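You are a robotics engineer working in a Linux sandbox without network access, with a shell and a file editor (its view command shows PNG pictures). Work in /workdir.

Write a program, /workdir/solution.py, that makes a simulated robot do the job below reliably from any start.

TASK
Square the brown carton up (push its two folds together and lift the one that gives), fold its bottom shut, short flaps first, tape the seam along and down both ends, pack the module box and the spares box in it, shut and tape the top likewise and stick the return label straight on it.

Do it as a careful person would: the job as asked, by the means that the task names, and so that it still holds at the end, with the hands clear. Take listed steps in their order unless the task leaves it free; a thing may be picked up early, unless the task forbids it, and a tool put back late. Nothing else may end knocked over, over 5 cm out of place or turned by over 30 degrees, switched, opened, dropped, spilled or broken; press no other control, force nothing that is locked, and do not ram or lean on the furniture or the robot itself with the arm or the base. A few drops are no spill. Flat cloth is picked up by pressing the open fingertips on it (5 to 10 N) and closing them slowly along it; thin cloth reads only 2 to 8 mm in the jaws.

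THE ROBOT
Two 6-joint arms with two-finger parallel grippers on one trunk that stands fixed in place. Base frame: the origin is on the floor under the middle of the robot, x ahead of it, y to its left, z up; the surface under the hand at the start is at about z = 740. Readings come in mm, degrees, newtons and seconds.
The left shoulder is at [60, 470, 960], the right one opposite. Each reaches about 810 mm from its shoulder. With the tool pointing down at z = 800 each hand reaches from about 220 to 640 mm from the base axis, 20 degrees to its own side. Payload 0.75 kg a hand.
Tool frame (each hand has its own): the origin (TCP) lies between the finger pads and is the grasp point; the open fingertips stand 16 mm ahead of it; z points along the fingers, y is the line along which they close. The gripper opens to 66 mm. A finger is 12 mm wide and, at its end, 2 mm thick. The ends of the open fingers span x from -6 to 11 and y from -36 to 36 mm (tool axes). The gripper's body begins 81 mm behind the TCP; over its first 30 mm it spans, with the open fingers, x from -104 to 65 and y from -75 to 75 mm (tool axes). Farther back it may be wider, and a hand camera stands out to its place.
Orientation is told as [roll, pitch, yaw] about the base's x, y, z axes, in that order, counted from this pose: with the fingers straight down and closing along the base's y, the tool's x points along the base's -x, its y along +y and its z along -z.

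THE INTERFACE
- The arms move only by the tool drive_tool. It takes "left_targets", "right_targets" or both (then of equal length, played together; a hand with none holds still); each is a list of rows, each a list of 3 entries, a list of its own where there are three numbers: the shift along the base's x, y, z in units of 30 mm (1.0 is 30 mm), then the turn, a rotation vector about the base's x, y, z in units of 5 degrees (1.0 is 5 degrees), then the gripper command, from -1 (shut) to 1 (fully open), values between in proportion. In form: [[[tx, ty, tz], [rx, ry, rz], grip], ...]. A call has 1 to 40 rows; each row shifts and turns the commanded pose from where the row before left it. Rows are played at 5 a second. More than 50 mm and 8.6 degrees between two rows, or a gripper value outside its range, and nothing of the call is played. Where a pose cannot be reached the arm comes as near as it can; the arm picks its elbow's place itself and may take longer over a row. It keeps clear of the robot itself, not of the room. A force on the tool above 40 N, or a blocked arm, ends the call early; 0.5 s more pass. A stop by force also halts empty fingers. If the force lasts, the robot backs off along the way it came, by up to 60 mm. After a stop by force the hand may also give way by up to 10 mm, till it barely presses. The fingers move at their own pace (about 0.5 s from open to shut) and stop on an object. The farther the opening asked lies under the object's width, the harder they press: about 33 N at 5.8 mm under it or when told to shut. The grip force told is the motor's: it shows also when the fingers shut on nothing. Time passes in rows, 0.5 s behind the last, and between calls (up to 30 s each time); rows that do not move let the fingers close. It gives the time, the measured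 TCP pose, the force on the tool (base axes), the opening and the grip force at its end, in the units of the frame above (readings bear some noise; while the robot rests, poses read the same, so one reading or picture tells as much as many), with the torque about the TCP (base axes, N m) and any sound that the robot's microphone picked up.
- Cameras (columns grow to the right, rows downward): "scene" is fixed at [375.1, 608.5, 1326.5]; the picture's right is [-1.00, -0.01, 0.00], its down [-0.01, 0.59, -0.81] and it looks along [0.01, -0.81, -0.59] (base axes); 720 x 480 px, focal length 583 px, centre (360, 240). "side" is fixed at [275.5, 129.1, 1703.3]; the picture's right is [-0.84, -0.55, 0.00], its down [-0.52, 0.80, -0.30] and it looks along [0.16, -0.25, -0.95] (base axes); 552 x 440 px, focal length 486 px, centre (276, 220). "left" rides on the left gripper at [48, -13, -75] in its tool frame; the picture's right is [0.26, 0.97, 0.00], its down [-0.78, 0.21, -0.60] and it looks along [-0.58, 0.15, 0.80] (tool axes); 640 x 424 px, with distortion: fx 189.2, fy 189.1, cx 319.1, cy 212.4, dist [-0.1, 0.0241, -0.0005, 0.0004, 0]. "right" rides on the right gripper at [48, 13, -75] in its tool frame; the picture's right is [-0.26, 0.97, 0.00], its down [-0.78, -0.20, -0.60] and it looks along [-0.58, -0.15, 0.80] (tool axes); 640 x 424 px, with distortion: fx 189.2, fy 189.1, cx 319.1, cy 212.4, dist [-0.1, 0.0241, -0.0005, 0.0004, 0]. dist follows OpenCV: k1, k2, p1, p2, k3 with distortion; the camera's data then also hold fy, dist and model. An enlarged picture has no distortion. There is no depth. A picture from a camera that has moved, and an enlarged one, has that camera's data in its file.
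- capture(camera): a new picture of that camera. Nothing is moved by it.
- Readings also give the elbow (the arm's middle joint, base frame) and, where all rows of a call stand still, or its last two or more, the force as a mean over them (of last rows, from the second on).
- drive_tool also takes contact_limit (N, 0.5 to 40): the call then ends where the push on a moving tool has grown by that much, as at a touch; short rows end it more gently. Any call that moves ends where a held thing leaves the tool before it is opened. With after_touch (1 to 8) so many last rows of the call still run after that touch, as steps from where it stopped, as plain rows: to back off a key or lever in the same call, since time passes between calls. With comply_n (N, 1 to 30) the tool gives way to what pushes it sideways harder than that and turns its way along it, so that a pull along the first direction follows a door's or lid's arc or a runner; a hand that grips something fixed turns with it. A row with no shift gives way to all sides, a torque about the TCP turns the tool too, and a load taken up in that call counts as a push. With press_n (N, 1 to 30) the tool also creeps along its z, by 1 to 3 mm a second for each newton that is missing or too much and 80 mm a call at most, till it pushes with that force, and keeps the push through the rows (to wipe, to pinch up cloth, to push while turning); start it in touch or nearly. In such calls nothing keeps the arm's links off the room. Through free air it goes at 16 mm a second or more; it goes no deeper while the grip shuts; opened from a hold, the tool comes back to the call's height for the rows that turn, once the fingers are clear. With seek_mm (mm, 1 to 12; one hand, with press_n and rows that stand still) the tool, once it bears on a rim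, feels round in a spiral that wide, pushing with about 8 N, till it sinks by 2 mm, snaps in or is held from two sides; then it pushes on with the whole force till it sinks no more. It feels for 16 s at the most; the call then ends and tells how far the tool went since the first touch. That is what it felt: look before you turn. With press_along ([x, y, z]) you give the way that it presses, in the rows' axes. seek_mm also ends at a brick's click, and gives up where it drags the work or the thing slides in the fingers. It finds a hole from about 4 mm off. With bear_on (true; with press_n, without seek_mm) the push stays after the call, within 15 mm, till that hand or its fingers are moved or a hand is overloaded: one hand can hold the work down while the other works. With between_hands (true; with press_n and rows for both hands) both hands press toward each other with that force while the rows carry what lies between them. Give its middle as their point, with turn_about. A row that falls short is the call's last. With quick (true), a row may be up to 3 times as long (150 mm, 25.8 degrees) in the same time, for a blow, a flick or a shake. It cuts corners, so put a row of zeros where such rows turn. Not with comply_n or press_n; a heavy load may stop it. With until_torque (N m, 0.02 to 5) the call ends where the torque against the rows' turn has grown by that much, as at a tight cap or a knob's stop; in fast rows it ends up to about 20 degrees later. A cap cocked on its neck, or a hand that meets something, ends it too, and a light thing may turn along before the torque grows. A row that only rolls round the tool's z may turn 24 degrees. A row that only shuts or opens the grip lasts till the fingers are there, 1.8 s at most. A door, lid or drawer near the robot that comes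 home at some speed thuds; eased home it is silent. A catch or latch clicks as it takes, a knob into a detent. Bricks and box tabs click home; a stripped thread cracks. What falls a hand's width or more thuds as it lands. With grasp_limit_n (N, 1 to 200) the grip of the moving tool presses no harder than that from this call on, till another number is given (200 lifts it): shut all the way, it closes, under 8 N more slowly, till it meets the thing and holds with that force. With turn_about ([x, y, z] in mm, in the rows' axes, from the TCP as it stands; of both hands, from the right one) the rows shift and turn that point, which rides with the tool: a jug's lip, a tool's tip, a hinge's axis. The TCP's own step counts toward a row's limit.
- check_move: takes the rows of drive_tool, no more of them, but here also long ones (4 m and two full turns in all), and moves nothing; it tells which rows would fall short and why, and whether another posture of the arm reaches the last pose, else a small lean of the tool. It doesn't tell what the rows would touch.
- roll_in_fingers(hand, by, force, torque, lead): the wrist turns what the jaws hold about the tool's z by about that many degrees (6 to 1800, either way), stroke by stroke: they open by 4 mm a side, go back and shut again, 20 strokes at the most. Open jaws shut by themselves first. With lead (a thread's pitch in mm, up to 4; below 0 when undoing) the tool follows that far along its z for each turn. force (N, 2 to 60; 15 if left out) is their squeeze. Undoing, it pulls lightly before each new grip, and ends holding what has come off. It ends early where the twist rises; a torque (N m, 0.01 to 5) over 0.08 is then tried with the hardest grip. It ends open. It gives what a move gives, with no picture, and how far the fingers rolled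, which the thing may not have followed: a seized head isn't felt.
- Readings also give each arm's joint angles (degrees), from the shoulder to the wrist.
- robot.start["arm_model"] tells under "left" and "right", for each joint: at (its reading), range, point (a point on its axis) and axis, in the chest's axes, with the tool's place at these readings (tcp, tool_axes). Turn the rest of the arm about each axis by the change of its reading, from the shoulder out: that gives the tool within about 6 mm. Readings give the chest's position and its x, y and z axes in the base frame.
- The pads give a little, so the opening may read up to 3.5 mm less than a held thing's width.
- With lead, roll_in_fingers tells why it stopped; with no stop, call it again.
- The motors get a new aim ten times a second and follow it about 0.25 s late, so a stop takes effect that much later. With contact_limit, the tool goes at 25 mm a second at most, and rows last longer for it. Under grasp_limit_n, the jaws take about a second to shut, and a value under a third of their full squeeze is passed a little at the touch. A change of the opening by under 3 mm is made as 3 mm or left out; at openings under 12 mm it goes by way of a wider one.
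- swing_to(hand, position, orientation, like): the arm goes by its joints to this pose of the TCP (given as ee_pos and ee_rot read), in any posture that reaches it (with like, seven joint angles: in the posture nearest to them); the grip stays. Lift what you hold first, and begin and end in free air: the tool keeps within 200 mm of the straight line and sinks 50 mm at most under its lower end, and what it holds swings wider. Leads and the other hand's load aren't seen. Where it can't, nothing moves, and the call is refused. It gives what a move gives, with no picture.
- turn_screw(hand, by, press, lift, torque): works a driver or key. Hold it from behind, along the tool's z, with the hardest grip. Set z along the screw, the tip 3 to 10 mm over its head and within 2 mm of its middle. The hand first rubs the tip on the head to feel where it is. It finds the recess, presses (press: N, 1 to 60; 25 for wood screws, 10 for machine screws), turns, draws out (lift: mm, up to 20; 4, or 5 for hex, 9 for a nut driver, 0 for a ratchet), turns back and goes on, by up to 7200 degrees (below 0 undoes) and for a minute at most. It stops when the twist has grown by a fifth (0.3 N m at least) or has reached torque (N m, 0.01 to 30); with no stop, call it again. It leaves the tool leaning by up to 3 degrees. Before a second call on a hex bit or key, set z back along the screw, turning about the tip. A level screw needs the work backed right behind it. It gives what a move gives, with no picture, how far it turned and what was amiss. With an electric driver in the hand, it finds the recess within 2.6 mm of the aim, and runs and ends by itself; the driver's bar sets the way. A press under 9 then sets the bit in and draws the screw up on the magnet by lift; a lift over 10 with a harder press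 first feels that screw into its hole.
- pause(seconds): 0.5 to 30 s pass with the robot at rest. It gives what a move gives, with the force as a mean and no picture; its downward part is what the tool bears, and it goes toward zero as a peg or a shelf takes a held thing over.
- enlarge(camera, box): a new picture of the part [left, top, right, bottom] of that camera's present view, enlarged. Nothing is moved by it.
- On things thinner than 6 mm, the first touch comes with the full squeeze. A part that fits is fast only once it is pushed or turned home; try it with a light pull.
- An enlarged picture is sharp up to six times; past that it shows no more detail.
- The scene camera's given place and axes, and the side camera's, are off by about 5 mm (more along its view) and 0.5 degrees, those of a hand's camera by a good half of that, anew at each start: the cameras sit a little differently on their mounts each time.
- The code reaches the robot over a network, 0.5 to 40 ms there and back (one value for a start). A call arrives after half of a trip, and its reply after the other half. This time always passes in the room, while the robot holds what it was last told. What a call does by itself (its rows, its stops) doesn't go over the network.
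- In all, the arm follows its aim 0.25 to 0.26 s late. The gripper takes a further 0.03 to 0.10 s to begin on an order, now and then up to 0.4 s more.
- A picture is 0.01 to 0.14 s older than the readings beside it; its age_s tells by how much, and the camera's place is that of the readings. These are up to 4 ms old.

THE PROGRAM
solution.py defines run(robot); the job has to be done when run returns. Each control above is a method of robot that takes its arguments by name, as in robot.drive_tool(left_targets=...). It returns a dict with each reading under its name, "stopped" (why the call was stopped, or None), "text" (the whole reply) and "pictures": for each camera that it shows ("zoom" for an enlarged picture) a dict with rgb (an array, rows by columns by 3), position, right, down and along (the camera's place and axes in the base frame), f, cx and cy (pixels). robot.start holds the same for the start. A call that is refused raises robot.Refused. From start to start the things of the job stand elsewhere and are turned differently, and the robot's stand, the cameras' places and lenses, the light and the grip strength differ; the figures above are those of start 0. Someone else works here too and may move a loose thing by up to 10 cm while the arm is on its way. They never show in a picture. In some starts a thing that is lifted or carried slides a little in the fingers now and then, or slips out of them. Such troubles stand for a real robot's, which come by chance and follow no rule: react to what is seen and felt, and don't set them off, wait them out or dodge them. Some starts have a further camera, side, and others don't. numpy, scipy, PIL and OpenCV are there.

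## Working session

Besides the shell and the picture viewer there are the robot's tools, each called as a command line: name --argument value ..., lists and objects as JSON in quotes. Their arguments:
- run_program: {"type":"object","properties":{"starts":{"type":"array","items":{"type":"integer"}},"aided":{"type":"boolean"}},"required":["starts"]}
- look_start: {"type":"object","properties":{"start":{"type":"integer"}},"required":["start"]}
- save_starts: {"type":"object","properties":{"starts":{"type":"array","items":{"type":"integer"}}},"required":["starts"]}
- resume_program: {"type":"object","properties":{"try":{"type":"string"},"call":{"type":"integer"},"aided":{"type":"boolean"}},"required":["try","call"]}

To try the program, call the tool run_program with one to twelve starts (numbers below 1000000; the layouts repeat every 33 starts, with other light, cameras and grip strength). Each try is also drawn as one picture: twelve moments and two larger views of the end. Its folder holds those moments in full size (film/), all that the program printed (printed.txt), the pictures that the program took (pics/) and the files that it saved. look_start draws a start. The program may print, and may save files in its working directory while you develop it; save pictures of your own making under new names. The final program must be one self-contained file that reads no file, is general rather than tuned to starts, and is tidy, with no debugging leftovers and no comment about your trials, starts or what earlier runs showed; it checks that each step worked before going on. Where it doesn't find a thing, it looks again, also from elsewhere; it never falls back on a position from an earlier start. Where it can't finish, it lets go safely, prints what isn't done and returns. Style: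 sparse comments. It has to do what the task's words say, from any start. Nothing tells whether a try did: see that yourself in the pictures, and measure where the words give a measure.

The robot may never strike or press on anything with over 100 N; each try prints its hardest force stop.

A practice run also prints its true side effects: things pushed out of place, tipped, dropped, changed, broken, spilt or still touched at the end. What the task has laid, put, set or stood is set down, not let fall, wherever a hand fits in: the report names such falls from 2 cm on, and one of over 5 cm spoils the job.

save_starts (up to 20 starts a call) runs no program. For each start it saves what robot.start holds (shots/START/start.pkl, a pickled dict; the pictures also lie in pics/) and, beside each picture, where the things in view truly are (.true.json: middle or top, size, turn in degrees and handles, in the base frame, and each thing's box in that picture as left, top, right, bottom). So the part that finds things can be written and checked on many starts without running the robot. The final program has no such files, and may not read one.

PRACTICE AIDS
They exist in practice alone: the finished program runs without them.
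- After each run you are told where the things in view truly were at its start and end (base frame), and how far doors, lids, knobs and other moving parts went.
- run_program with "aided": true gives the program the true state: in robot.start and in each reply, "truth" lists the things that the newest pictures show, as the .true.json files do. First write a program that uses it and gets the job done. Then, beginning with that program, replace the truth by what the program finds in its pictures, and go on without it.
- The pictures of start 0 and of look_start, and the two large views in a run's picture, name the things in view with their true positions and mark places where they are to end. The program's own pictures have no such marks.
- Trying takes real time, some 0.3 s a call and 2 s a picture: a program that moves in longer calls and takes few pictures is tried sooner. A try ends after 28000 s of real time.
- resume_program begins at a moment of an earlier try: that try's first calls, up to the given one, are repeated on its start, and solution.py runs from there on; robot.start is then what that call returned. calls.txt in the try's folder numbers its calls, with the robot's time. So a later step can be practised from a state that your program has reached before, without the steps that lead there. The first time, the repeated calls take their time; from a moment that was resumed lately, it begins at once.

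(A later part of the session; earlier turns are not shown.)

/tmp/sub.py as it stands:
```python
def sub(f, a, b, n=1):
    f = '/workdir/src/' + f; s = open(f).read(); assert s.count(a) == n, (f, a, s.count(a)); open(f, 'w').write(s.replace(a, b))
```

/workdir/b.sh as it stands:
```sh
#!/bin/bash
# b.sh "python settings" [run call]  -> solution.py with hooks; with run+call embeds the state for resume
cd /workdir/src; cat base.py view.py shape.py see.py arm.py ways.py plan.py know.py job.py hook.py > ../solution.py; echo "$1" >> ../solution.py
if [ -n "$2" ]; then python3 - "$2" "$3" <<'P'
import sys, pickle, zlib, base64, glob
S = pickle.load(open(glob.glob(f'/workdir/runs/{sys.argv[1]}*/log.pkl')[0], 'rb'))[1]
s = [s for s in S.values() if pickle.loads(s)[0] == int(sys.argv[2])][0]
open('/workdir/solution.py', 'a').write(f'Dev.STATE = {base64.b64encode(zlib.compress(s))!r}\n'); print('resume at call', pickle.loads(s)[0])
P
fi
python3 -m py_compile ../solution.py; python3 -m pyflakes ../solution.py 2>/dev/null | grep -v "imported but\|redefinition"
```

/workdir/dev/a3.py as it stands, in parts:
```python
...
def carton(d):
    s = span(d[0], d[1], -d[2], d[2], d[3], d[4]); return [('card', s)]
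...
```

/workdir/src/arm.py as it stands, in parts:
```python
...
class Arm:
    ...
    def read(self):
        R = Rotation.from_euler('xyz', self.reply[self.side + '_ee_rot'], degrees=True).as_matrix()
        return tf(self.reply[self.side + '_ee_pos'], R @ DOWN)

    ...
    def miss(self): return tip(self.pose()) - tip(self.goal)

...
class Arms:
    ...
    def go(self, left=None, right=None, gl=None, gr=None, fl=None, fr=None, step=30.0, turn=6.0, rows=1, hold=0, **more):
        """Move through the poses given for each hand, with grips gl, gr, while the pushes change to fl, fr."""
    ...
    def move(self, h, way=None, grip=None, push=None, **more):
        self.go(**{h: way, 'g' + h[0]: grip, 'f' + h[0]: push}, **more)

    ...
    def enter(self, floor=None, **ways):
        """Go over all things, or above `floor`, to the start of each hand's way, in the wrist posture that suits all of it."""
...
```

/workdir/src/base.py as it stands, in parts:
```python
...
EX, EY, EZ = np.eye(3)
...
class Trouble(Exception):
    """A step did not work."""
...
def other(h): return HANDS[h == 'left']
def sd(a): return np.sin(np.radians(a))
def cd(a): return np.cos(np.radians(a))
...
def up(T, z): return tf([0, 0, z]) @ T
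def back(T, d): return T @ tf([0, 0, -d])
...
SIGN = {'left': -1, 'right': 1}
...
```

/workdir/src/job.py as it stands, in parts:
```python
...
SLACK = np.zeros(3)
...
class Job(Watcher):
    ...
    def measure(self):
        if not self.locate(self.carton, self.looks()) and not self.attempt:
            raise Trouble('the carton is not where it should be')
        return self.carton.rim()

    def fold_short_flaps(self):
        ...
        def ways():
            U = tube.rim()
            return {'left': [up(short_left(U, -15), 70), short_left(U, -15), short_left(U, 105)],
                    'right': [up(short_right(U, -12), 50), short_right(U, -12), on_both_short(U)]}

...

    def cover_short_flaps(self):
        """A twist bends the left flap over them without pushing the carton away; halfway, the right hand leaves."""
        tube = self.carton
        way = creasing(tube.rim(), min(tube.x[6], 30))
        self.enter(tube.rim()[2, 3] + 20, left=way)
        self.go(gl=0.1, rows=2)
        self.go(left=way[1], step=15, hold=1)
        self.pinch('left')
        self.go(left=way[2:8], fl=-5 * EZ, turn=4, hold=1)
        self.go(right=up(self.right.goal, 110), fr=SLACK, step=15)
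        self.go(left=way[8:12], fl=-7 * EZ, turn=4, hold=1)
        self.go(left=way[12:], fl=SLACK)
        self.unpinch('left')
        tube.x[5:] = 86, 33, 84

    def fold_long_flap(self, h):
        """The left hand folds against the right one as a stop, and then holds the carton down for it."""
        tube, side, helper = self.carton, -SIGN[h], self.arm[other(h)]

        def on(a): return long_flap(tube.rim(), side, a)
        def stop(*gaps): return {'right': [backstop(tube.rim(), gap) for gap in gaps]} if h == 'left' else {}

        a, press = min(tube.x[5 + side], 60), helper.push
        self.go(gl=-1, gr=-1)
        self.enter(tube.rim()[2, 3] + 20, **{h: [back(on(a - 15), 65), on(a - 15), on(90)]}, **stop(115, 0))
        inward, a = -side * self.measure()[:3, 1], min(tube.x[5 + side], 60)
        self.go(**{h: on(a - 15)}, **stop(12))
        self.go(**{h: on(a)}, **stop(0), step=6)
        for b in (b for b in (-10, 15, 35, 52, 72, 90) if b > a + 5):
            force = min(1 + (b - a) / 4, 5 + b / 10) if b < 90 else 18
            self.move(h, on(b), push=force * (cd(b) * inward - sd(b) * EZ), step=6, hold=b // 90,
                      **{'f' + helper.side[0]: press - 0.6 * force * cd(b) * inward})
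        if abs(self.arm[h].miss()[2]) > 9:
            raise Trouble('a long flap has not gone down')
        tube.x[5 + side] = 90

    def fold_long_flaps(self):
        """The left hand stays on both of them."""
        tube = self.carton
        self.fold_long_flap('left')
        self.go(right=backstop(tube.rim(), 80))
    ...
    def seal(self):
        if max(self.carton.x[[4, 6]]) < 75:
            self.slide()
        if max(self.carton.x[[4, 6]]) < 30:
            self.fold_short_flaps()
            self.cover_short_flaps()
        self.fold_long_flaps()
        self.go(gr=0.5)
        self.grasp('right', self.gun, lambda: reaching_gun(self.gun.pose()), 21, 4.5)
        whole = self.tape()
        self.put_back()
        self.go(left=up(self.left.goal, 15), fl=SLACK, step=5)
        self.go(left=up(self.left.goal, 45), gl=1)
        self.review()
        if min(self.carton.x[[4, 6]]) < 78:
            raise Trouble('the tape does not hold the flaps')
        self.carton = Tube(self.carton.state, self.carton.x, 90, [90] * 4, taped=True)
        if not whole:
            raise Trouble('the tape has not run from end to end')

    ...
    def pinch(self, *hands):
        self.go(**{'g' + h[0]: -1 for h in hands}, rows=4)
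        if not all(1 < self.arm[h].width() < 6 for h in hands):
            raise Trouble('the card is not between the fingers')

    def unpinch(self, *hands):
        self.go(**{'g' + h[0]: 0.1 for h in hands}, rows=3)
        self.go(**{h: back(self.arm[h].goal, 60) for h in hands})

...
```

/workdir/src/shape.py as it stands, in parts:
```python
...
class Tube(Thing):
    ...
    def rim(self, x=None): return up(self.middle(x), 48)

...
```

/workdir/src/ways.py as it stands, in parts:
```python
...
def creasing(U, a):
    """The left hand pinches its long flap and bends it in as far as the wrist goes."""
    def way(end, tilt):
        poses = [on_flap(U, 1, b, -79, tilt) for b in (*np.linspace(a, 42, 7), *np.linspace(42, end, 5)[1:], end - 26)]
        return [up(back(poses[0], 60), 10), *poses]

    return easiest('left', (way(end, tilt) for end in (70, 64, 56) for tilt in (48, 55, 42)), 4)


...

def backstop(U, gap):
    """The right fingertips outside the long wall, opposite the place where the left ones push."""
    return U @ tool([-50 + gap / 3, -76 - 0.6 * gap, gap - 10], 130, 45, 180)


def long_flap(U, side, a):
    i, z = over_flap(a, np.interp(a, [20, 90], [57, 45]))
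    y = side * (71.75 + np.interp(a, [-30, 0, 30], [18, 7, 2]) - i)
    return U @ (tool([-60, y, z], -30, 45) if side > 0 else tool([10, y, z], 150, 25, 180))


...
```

resume_program --try "runs/102_start1" --call 156 --aided true

```text
start 1: the program ran to its end; ended at 433 s after 99 calls; force stops 0; side effects: rc carton back bottom is still touched; rc carton does not stay where it was left; picture: runs/104_start1/film.png
truly, at the start (base frame, mm): brown carton middle [426.0, -99.0, 742.0], turned -57.0 degrees; module box middle [409.0, 139.0, 755.0], turned -25.0 degrees; brown carton inside top [390.0, -122.0, 813.0], turned -57.0 degrees; spares box middle [367.0, 277.0, 756.0], turned 149.0 degrees; return label middle [566.0, 150.0, 815.0], turned -96.0 degrees; brown carton left bottom flap middle [342.0, -118.0, 748.0], turned to 0.0 degrees (shut 90.0, open 0.0); brown carton front bottom flap middle [356.0, -145.0, 742.0], turned to 0.0 degrees (shut 90.0, open 0.0); brown carton left top flap middle [476.0, -30.0, 748.0], turned to 0.0 degrees (shut 90.0, open 0.0); brown carton left wall middle [409.0, -74.0, 748.0], turned to 2.0 degrees (shut 90.0, open 0.0); label feeder middle [598.0, 147.0, 777.0], turned -96.0 degrees; brown carton front top flap middle [496.0, -53.0, 742.0], turned to 0.0 degrees (shut 90.0, open 0.0); brown carton back bottom flap middle [432.0, -262.0, 751.0], turned to 0.0 degrees (shut 90.0, open 0.0); brown carton back wall middle [503.0, -216.0, 751.0], turned to 178.0 degrees (shut 90.0, open 0.0); brown carton right bottom flap middle [452.0, -285.0, 744.0], turned to -0.0 degrees (shut 90.0, open 0.0); power socket middle [425.0, 410.0, 749.0], turned 3.0 degrees; brown carton right wall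 middle [519.0, -241.0, 744.0], turned to 2.0 degrees (shut 90.0, open 0.0)
truly, at the end (base frame, mm): brown carton middle [370.0, -176.0, 864.0], turned -49.0 degrees; module box middle [444.0, 178.0, 755.0], turned 45.0 degrees; brown carton inside top [420.0, -137.0, 917.0], turned -49.0 degrees; spares box middle [367.0, 277.0, 756.0], turned 149.0 degrees; return label middle [566.0, 150.0, 815.0], turned -96.0 degrees; brown carton front bottom flap middle [363.0, -189.0, 946.0], turned to 0.4 degrees (shut 90.0, open 0.0); brown carton back bottom flap middle [462.0, -114.0, 962.0], turned to 30.3 degrees (shut 90.0, open 0.0); brown carton left bottom flap middle [377.0, -91.0, 929.0], turned to 79.7 degrees (shut 90.0, open 0.0); brown carton back wall middle [482.0, -90.0, 887.0], turned to 92.8 degrees (shut 90.0, open 0.0); brown carton left wall middle [360.0, -56.0, 882.0], turned to 87.2 degrees (shut 90.0, open 0.0); brown carton right bottom flap middle [466.0, -189.0, 916.0], turned to 88.1 degrees (shut 90.0, open 0.0); brown carton right wall middle [492.0, -210.0, 868.0], turned to 87.2 degrees (shut 90.0, open 0.0); brown carton left top flap middle [366.0, -43.0, 804.0], turned to 0.0 degrees (shut 90.0, open 0.0); brown carton back top flap middle [489.0, -77.0, 804.0], turned to 0.8 degrees (shut 90.0, open 0.0); brown carton front top flap middle [377.0, -162.0, 781.0], turned to 0.9 degrees (shut 90.0, open 0.0); brown carton right top flap middle [499.0, -197.0, 790.0], turned to -0.0 degrees (shut 90.0, open 0.0)
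truly, parts that move: brown carton left bottom flap turns from 90 (shut) to 0 (open) degrees: 0 at the start, 0 to 109.6 on the way, 79.7 at the end; brown carton front bottom flap turns from 90 (shut) to 0 (open) degrees: 0 at the start, 0 to 1.2 on the way, 0.4 at the end; brown carton left top flap turns from 90 (shut) to 0 (open) degrees: 0 at the start, 0 to 0 on the way, 0 at the end; brown carton left wall turns from 90 (shut) to 0 (open) degrees: 2 at the start, 2 to 88.5 on the way, 87.2 at the end; brown carton front top flap turns from 90 (shut) to 0 (open) degrees: 0 at the start, -0.4 to 1.6 on the way, 0.9 at the end; brown carton back bottom flap turns from 90 (shut) to 0 (open) degrees: 0 at the start, -0.6 to 69.8 on the way, 30.3 at the end; brown carton back wall turns from 90 (shut) to 0 (open) degrees: 178 at the start, 91.5 to 178 on the way, 92.8 at the end; brown carton right bottom flap turns from 90 (shut) to 0 (open) degrees: -0 at the start, -0 to 109.6 on the way, 88.1 at the end
[205] 3 a long flap has not gone down
[250] 3 a long flap has not gone down
Not done 3
```

```bash
cd /workdir; W=170 ./L 104 185 205; grep -n -A28 "^def swing" src/base.py
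```

```text
[185] fold_l:1614 l [333 -83 966] e[-4 -1 -3] 1d F[2 -13 -3] | r [422 -184 999] e[1 0 1] F[2 1 -4]
[186]  true [418 -179 859] yaw-45 rise0 a87 rb88 bb32 lb80
[187] fold_l:1615 r [308 -272 1011] e[0 2 -2] 7d F[9 1 1]
[188]  true [418 -179 859] yaw-45 rise0 a87 rb88 bb32 lb80
[189] fold_l:1615 r [307 -274 1014] e[-1 0 1] 1d F[9 1 1]
[190]  true [418 -179 859] yaw-45 rise0 a87 rb88 bb32 lb80
[191] fold_l:1615 l [406 -45 1008] e[1 2 -2] F[10 -13 1]
[192]  true [418 -179 859] yaw-45 rise0 a87 rb88 bb32 lb80
[195] SEE carton inverted [416 -177 -44 88 -1 86 33 84] m0.88 s175 err [-2 3 0 1 -2 -2 1 4] z859 up-1.000
[196] fold_l:1617 l [415 -89 966] e[-1 2 2] F[-8 12 -1] | r [324 -203 909] e[-1 1 -1] 1d F[2 0 5]
[197]  true [418 -179 859] yaw-45 rise0 a87 rb88 bb32 lb80
[198] fold_l:1618 l [406 -100 960] e[0 1 4] F[-6 9 1] | r [326 -195 896] e[-2 1 -2] F[-5 -3 3]
[199]  true [421 -177 859] yaw-44 rise0 a87 rb88 bb32 lb80
[200] fold_l:1621 l [412 -99 946] e[15 10 4] 1d F[7 1 10] | r [325 -195 895] e[-2 1 -3] F[-10 -6 2]
[201]  true [421 -177 859] yaw-44 rise0 a87 rb88 bb33 lb80
[202] fold_l:1621 l [423 -92 925] e[30 22 -1] 2d F[10 2 15] | r [326 -196 895] e[-2 1 -3] 1d F[-10 -7 2]
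[203]  true [421 -177 859] yaw-44 rise0 a87 rb88 bb34 lb81
[204] fold_l:1621 l [423 -93 924] e[30 21 13] 2d F[2 11 32] | r [326 -196 895] e[-1 0 -3] 1d F[-4 -5 4]
[205]  true [421 -177 859] yaw-44 rise0 a87 rb88 bb35 lb81
[205] TROUBLE a long flap has not gone down seal:1687 fold_long_flaps:1630 fold_long_flap:1624
156:def swing(h, q0, q1, floor, outline):
157-    """Joint angles from q0 to q1: the wrist goes round the shoulder, with the hand's outline above floor(points)."""
158-    wrists = [at(fk(h, q), [0, 0, -HAND]) - SHOULDER[h] for q in (q0, q1)]
159-    w0, w1 = (A([norm(w[:2]), w[2]]) for w in wrists)
160-    n = int(max(np.abs(q1 - q0).max() / 4, norm(w1 - w0) / 25)) + 1
161-
162-    def angles(s, more):
163-        w = w0 + s * (w1 - w0) + more
164-        w *= min(1, (UPPER + FORE - 1) / norm(w))
165-        q = q0 + s * (q1 - q0)
166-        q[1:3] = ik(h, tf(SHOULDER[h] + [w[0], 0, w[1] + HAND]))[1:3]
167-        return q
168-
169-    def lack(q):
170-        P = at(fk(h, q), outline)
171-        return np.maximum([150 - norm((P - SHOULDER[h])[:, :2]).min(), (floor(P) - P[:, 2]).max()], 0)
172-
173-    def rise(s, more):
174-        return [angles(s, more * k) for k in np.arange(0, 1, 25 / max(norm(more), 25))]
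175-
176-    S, more = np.linspace(0, 1, n + 1), np.zeros((n + 1, 2))
177-    for _ in range(3):
178-        more += [lack(angles(s, m)) for s, m in zip(S, more)]
179-    more = (more - 25 * np.abs(np.arange(n + 1) - np.arange(n + 1)[:, None])[..., None]).max(1)
180-    return A(rise(0, more[0]) + [angles(s, m) for s, m in zip(S, more)] + rise(1, more[-1])[::-1])
181-
182-
183-def lead(h, q, push, point, load):
184-    """How far the soft joints must be aimed ahead to bear the arm, a load and a push at a point of the tool."""
```

```bash
cd /workdir/src; PYTHONPATH=/tmp python3 - <<'E'
from sub import sub
s=open('job.py').read()
i,j=s.index("    def cover_short_flaps(self):"), s.index("        U = tube.rim()\n        self.go(left=up(self.left.goal, 7), fl=SLACK, step=4)")
s=s[:i]+'''    def cover_short_flaps(self):
        """A twist bends the left flap over them without pushing the carton away, and the right hand changes over to it."""
        tube = self.carton
        U = tube.rim()
        way, press = creasing(U, tube.x[6]), [long_flap(U, 'right', 1, a) for a in (58, 72, 90)]
        self.enter(U[2, 3] + 20, left=way)
        self.go(gl=0.1, rows=2)
        self.go(left=way[1], step=15, hold=1)
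        self.pinch('left')
        self.go(left=way[2:8], fl=-5 * EZ, turn=4, hold=1)
        self.go(right=up(self.right.goal, 110), fr=SLACK, step=15)
        self.go(left=way[8:12], fl=-7 * EZ, gr=-1, turn=4, hold=1)
        self.enter(U[2, 3] + 85, right=[back(press[0], 70), *press])
        self.go(left=way[12], right=up(press[0], 12), fl=SLACK)
        self.go(right=press[0], fr=-3 * EZ, step=4, hold=1)
        self.unpinch('left', grip=-0.35)
        self.go(right=press[1:], fr=-12 * EZ, step=6, hold=1)
        tube.x[5:] = 90

    def fold_long_flap(self, h):
        """The push is straight down, unless the other hand holds the carton."""
        tube, side, press = self.carton, -SIGN[h], self.arm[other(h)].push

        def on(a): return long_flap(tube.rim(), h, side, a)

        a = min(tube.x[5 + side], 75)
        self.move(h, grip=-1)
        self.enter(tube.rim()[2, 3] + 20, **{h: [back(on(a - 15), 65), on(a - 15), on(90)]})
        inward, a = -side * self.measure()[:3, 1] * press.any(), min(tube.x[5 + side], 75)
        self.move(h, on(a - 15))
        self.move(h, on(a), step=8)
        for b in (b for b in (-10, 15, 35, 52, 72, 90) if b > a + 5):
            force = min(1 + (b - a) / 4, 5 + b / 10) if b < 90 else 18
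            self.move(h, on(b), push=force * (cd(b) * inward - sd(b) * EZ), step=6, hold=b // 90,
                      **{'f' + other(h)[0]: press - 0.7 * force * cd(b) * inward})
        if abs(self.arm[h].miss()[2]) > 9:
            raise Trouble('a long flap has not gone down')
        tube.x[5 + side] = 90

    def fold_long_flaps(self):
        """The left hand stays on both of them."""
        tube = self.carton
        self.fold_long_flap('left')
        if self.right.push.any():
            self.go(right=up(self.right.goal, 100), fr=SLACK, step=15)
        self.fold_long_flap('right')
'''+s[j:]
open('job.py','w').write(s)
s=open('ways.py').read()
i,j=s.index("def backstop(U, gap):"), s.index("def long_flap(U, side, a):")
open('ways.py','w').write(s[:i]+s[j:])
sub('ways.py', "def long_flap(U, side, a):", "def long_flap(U, h, side, a):")
sub('ways.py', "-30, 45) if side > 0 else", "-30, 45) if h == 'left' else")
sub('ways.py', "[1:], end - 26)]", "[1:], 57)]")
sub('ways.py', "(70, 64, 56)", "(68, 62, 57)")
sub('job.py', """    def unpinch(self, *hands):
        self.go(**{'g' + h[0]: 0.1 for h in hands}, rows=3)""", """    def unpinch(self, *hands, grip=0.1):
        self.go(**{'g' + h[0]: grip for h in hands}, rows=3)""")
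sub('job.py', "        if max(self.carton.x[[4, 6]]) < 30:", "        if max(self.carton.x[[4, 6]]) < 41:")
E
cd ..; python3 dev/dry2.py 097_start0 097_start3 5 11 | grep -v hop; ./b.sh "Dev.tries = 2; Dev.watch=('fold_long_flap','cover_short_flaps'); Dev.quiet=False" 102_start1 156
```

```text
097_start0
  ok 371
097_start3
  ok 336
5
  ok 371
11
  ok 351
resume at call 156
```

resume_program --try "runs/102_start1" --call 156 --aided true

```text
start 1: the program ran to its end; ended at 1221 s after 583 calls; force stops 0; side effects: none; picture: runs/105_start1/film.png
truly, at the start (base frame, mm): brown carton middle [426.0, -99.0, 742.0], turned -57.0 degrees; module box middle [409.0, 139.0, 755.0], turned -25.0 degrees; brown carton inside top [390.0, -122.0, 813.0], turned -57.0 degrees; spares box middle [367.0, 277.0, 756.0], turned 149.0 degrees; return label middle [566.0, 150.0, 815.0], turned -96.0 degrees; brown carton left bottom flap middle [342.0, -118.0, 748.0], turned to 0.0 degrees (shut 90.0, open 0.0); brown carton front bottom flap middle [356.0, -145.0, 742.0], turned to 0.0 degrees (shut 90.0, open 0.0); brown carton left top flap middle [476.0, -30.0, 748.0], turned to 0.0 degrees (shut 90.0, open 0.0); brown carton left wall middle [409.0, -74.0, 748.0], turned to 2.0 degrees (shut 90.0, open 0.0); label feeder middle [598.0, 147.0, 777.0], turned -96.0 degrees; brown carton front top flap middle [496.0, -53.0, 742.0], turned to 0.0 degrees (shut 90.0, open 0.0); brown carton back bottom flap middle [432.0, -262.0, 751.0], turned to 0.0 degrees (shut 90.0, open 0.0); brown carton back wall middle [503.0, -216.0, 751.0], turned to 178.0 degrees (shut 90.0, open 0.0); brown carton right bottom flap middle [452.0, -285.0,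 744.0], turned to -0.0 degrees (shut 90.0, open 0.0); power socket middle [425.0, 410.0, 749.0], turned 3.0 degrees; brown carton right wall middle [519.0, -241.0, 744.0], turned to 2.0 degrees (shut 90.0, open 0.0)
truly, at the end (base frame, mm): brown carton middle [487.0, -129.0, 790.0], turned -47.0 degrees; module box middle [437.0, -180.0, 762.0], turned 135.0 degrees; spares box middle [437.0, -180.0, 793.0], turned 133.0 degrees; return label middle [411.0, -202.0, 840.0], turned -137.0 degrees; brown carton left top flap middle [392.0, -130.0, 834.0], turned to 89.9 degrees (shut 90.0, open 0.0); brown carton back top flap middle [411.0, -206.0, 838.0], turned to 90.2 degrees (shut 90.0, open 0.0); brown carton front top flap middle [461.0, -153.0, 838.0], turned to 90.2 degrees (shut 90.0, open 0.0); brown carton left wall middle [366.0, -105.0, 790.0], turned to 88.0 degrees (shut 90.0, open 0.0); brown carton back wall middle [385.0, -230.0, 790.0], turned to 92.0 degrees (shut 90.0, open 0.0); brown carton right top flap middle [480.0, -229.0, 834.0], turned to 89.9 degrees (shut 90.0, open 0.0); brown carton left bottom flap middle [392.0, -130.0, 745.0], turned to 89.7 degrees (shut 90.0, open 0.0); brown carton right wall middle [505.0, -254.0, 790.0], turned to 88.0 degrees (shut 90.0, open 0.0); brown carton back bottom flap middle [411.0, -206.0, 742.0], turned to 90.0 degrees (shut 90.0, open 0.0); brown carton front bottom flap middle [461.0, -153.0, 742.0], turned to 90.0 degrees (shut 90.0, open 0.0); brown carton right bottom flap middle [480.0, -229.0, 745.0], turned to 89.7 degrees (shut 90.0, open 0.0); blue tape gun middle [527.0, -456.0, 769.0], turned 6.0 degrees
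truly, parts that move: brown carton left bottom flap turns from 90 (shut) to 0 (open) degrees: 0 at the start, 0 to 109.5 on the way, 89.7 at the end; brown carton front bottom flap turns from 90 (shut) to 0 (open) degrees: 0 at the start, -1.5 to 90.4 on the way, 90 at the end; brown carton left top flap turns from 90 (shut) to 0 (open) degrees: 0 at the start, 0 to 107 on the way, 89.9 at the end; brown carton left wall turns from 90 (shut) to 0 (open) degrees: 2 at the start, 2 to 88.2 on the way, 88 at the end; brown carton front top flap turns from 90 (shut) to 0 (open) degrees: 0 at the start, -56 to 90.4 on the way, 90.2 at the end; brown carton back bottom flap turns from 90 (shut) to 0 (open) degrees: 0 at the start, -1.5 to 90.3 on the way, 90 at the end; brown carton back wall turns from 90 (shut) to 0 (open) degrees: 178 at the start, 91.8 to 178 on the way, 92 at the end; brown carton right bottom flap turns from 90 (shut) to 0 (open) degrees: -0 at the start, -0 to 108.9 on the way, 89.7 at the end
[453] 7 an arm fell short of its goal
```

View /workdir/runs/105_start1/film.png

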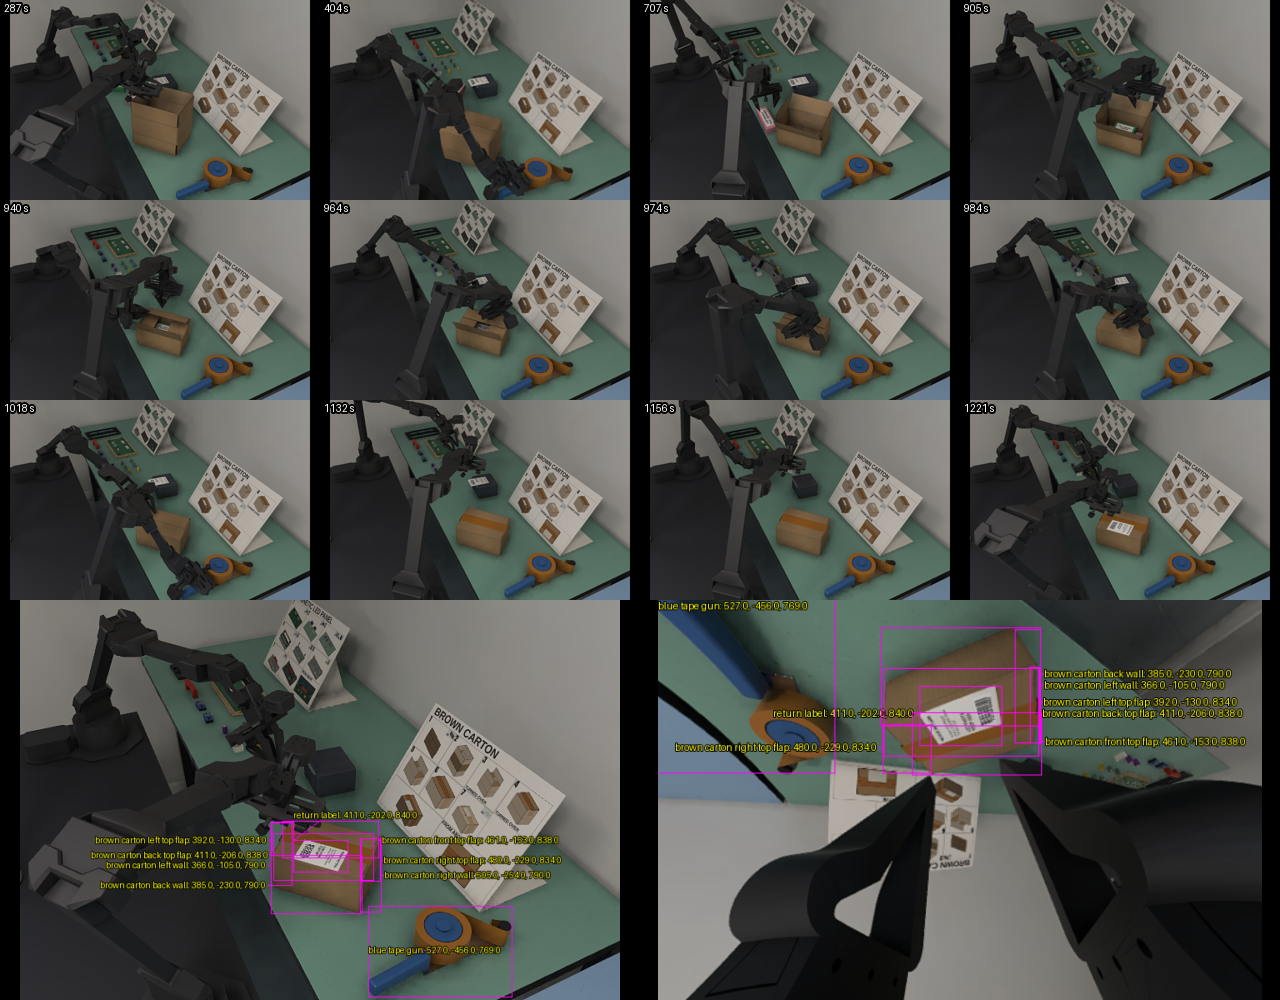

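```bash
cd /workdir; grep "STEP\|TROUB\|HELD\|LOST\|heard" runs/105_start1/log.txt | sed 's/ [lr] \[.*heard/ heard/' | cut -c1-170; W=330 ./L 105 452 453; W=130 ./L 105 184 200 | grep true
```

```text
[156] STEP 3 shutting and taping its bottom
[255] HELD tape gun [-1 0.4 5.2] [0.2 -2.8 -0.7] err centre [2 4 -1] handle [2 3 -12]
[260] HELD tape gun [6.5 -0.1 -2 ] [0.7 -6.2 0.6] err centre [1 -1 1] handle [2 0 1]
[265] tape:1658 heard: rip
[266] tape:1659 heard: rip
[269] tape:1663 heard: rip
[270] tape:1664 heard: rip, rip
[275] tape:1669 heard: rip, rip, rip, rip
[278] tape:1673 heard: rip
[280] tape:1677 heard: snap
[293] STEP 4 turning it over
[327] STEP 5 spreading its flaps
[359] STEP 6 packing the module box
[381] HELD module box [-0.7 1 1.8] [-0.1 -2.2 0.2] err [-3 1 -2] yaw 1 tilt 0
[417] HELD module box [-0.7 0.6 3.1] [-0.1 2.1 -0.1] err [-3 2 -1] yaw -0 tilt 3
[423] STEP 7 packing the spares box
[444] HELD spares box [-2 0.4 -1.8] [-0.2 0.2 1 ] err [-2 1 -1] yaw 0 tilt 1
[453] TROUBLE an arm fell short of its goal <lambda>:1855 pack:1781 park:1434 find:1314 enter:858 go:796 check:817
[488] HELD spares box [-0.7 0.2 1.1] [-0.2 -1.4 0.1] err [-2 1 -1] yaw 0 tilt 1
[521] HELD spares box [-1.6 0.5 -0.5] [-0.1 -0.5 0.6] err [-3 3 -1] yaw 0 tilt 1
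[528] STEP 8 shutting and taping its top
[632] HELD tape gun [0.9 -0.7 8.2] [0.8 -2.9 -0.9] err centre [3 5 -2] handle [4 3 -14]
[637] HELD tape gun [-3.1 0.6 -4.8] [-0.4 -9.7 0.9] err centre [4 -2 -0] handle [5 -1 -1]
[643] tape:1658 heard: rip
[644] tape:1659 heard: rip
[647] tape:1663 heard: rip
[648] tape:1664 heard: rip, rip
[653] tape:1669 heard: rip, rip, rip, rip, rip
[655] tape:1672 heard: rip
[656] tape:1673 heard: rip
[658] tape:1677 heard: snap
[671] STEP 9 peeling the label off
[696] HELD label [0 0 0] [0 0 0] err [0 1 5] yaw 0 tilt 22 vs 32
[696] STEP 10 sticking it on
[707] HELD label [0 0 0] [0 0 0] err [1 -2 5] yaw -0 tilt 22 vs 33
[452] carry:1429 l [340 -14 827] e[-1 0 -4] 1d F[1 -1 -6] o
[453] park:1434 r [223 36 917] e[-46 173 -37] 17d F[1 16 -3] o right hand out of reach, approached as far as the arm can: row 9 (row 9: the arm would meet the other arm; short by 11.0 mm and 2.0 degrees) out of reach, approached as far as the arm can: row 9 (row 9: the arm would meet the other arm; short by 11.0 mm and 2.0 degre
[453] TROUBLE an arm fell short of its goal <lambda>:1855 pack:1781 park:1434 find:1314 enter:858 go:796 check:817
[185]  true [418 -183 859] yaw-44 rise0 a87 rb92 bb39 lb82
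[187]  true [417 -183 859] yaw-44 rise0 a87 rb89 bb68 lb87
[189]  true [417 -183 860] yaw-44 rise0 a87 rb89 bb68 lb87
[191]  true [417 -182 859] yaw-44 rise0 a87 rb89 bb56 lb86
[193]  true [416 -183 859] yaw-45 rise0 a87 rb89 bb56 lb86
[197]  true [371 -223 859] yaw-51 rise0 a87 rb88 bb39 lb82
[199]  true [371 -223 859] yaw-51 rise0 a87 rb88 bb39 lb82
```

```bash
cd /workdir; ls; wc -l src/*.py; cat b.sh; cat L
```

```text
L
__pycache__
b.sh
dev
mont.py
pics
runs
shots
solution.py
src
start0
  231 src/arm.py
  192 src/base.py
  151 src/hook.py
  520 src/job.py
  130 src/know.py
  122 src/plan.py
  209 src/see.py
  183 src/shape.py
   24 src/t_sv.py
   90 src/view.py
  198 src/ways.py
 2050 total
#!/bin/bash
# b.sh "python settings" [run call]  -> solution.py with hooks; with run+call embeds the state for resume
cd /workdir/src; cat base.py view.py shape.py see.py arm.py ways.py plan.py know.py job.py hook.py > ../solution.py; echo "$1" >> ../solution.py
if [ -n "$2" ]; then python3 - "$2" "$3" <<'P'
import sys, pickle, zlib, base64, glob
S = pickle.load(open(glob.glob(f'/workdir/runs/{sys.argv[1]}*/log.pkl')[0], 'rb'))[1]
s = [s for s in S.values() if pickle.loads(s)[0] == int(sys.argv[2])][0]
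open('/workdir/solution.py', 'a').write(f'Dev.STATE = {base64.b64encode(zlib.compress(s))!r}\n'); print('resume at call', pickle.loads(s)[0])
P
fi
python3 -m py_compile ../solution.py; python3 -m pyflakes ../solution.py 2>/dev/null | grep -v "imported but\|redefinition"
#!/bin/bash
# L run from [to]
awk -v a=${2:-0} -v b=${3:-9999} '{n=substr($1,2)+0; if (n>=a && n<=b) print}' runs/$1*/log.txt | grep -v "tour:" | sed -e 's/ 0d / /g; s/-0\b/0/g; s/ w0.0//g; s/w66.0/o/g; s/w65.[0-9]/o/g; s/(the readings are.*//' | cut -c1-${W:-200}
```

```bash
cd /workdir; W=170 ./L 105 180 215
```

```text
[180]  true [418 -184 859] yaw-43 rise0 a88 rb109 lb99
[181] pinch:1728 l [406 -74 955] e[0 1 2] F[-3 6 1] w2.5
[182] cover_:1595 l [385 -96 944] e[-1 0 2] 1d F[-2 13 6] w2.5
[183]  true [418 -184 859] yaw-43 rise0 a88 rb109 bb40 lb99
[184] cover_:1596 r [422 -184 995] e[1 0 -3] F[2 1 -5] o
[185]  true [418 -183 859] yaw-44 rise0 a87 rb92 bb39 lb82
[186] cover_:1597 l [377 -105 925] e[-2 -1 0] 1d F[0 6 9] w2.5 | r [422 -184 999] e[0 1 1] F[2 1 -3]
[187]  true [417 -183 859] yaw-44 rise0 a87 rb89 bb68 lb87
[188] cover_:1598 r [453 -192 1000] e[-1 -1 -1] 1d F[-2 -1 2]
[189]  true [417 -183 860] yaw-44 rise0 a87 rb89 bb68 lb87
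[190] cover_:1599 l [380 -102 933] e[-2 0 1] F[3 -20 1] w2.3 | r [445 -162 950] e[0 0 0] 1d F[2 1 4]
[191]  true [417 -182 859] yaw-44 rise0 a87 rb89 bb56 lb86
[192] cover_:1600 r [446 -163 936] e[0 0 -2] 1d F[4 1 6]
[193]  true [416 -183 859] yaw-45 rise0 a87 rb89 bb56 lb86
[194] unpinc:1733 l [380 -101 932] e[-1 0 0] 1d F[2 -6 -3] w21.4
[195] unpinc:1734 l [320 -98 951] e[-6 -2 -4] 1d F[2 -19 -4] w21.4
[196] cover_:1602 r [439 -171 897] e[-4 -5 -15] 2d F[3 2 6]
[197]  true [371 -223 859] yaw-51 rise0 a87 rb88 bb39 lb82
[198] fold_l:1612 l [321 -95 950] e[-4 0 -4] 1d F[3 -16 -4]
[199]  true [371 -223 859] yaw-51 rise0 a87 rb88 bb39 lb82
[200] fold_l:1613 l [381 -69 978] e[1 2 -4] 1d F[7 -10 -2]
[201]  true [371 -223 859] yaw-51 rise0 a87 rb88 bb41 lb83
[204] SEE carton inverted [368 -220 -49 87 -2 90 90 90] m0.63 s72 err [-3 3 1 -1 -1 2 49 7] z859 up-1.000
[205] fold_l:1615 l [355 -152 943] e[2 1 7] 1d F[-8 14 0]
[206]  true [368 -237 859] yaw-48 rise0 a87 rb88 bb41 lb83
[207] fold_l:1616 l [357 -154 937] e[6 1 13] 1d F[3 -2 8]
[208]  true [368 -238 859] yaw-48 rise0 a87 rb88 bb46 lb84
[209] fold_l:1619 l [349 -154 914] e[-2 1 2] 1d F[8 -15 25] | r [438 -172 894] e[-5 -6 -17] 2d F[2 0 3]
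[210]  true [365 -236 861] yaw-48 rise2 a87 rb90 bb90 lb90
[211] fold_l:1630 r [444 -167 1008] e[1 -1 -4] 1d F[2 2 -4]
[212] fold_l:1612 r [443 -167 1009] e[1 -1 -2] 1d F[6 3 -4]
[213]  true [365 -235 861] yaw-48 rise2 a87 rb90 bb90 lb90
[214] fold_l:1613 r [301 -323 1022] e[1 -1 1] 1d F[9 2 4]
[215]  true [365 -235 861] yaw-48 rise2 a87 rb90 bb90 lb90
```

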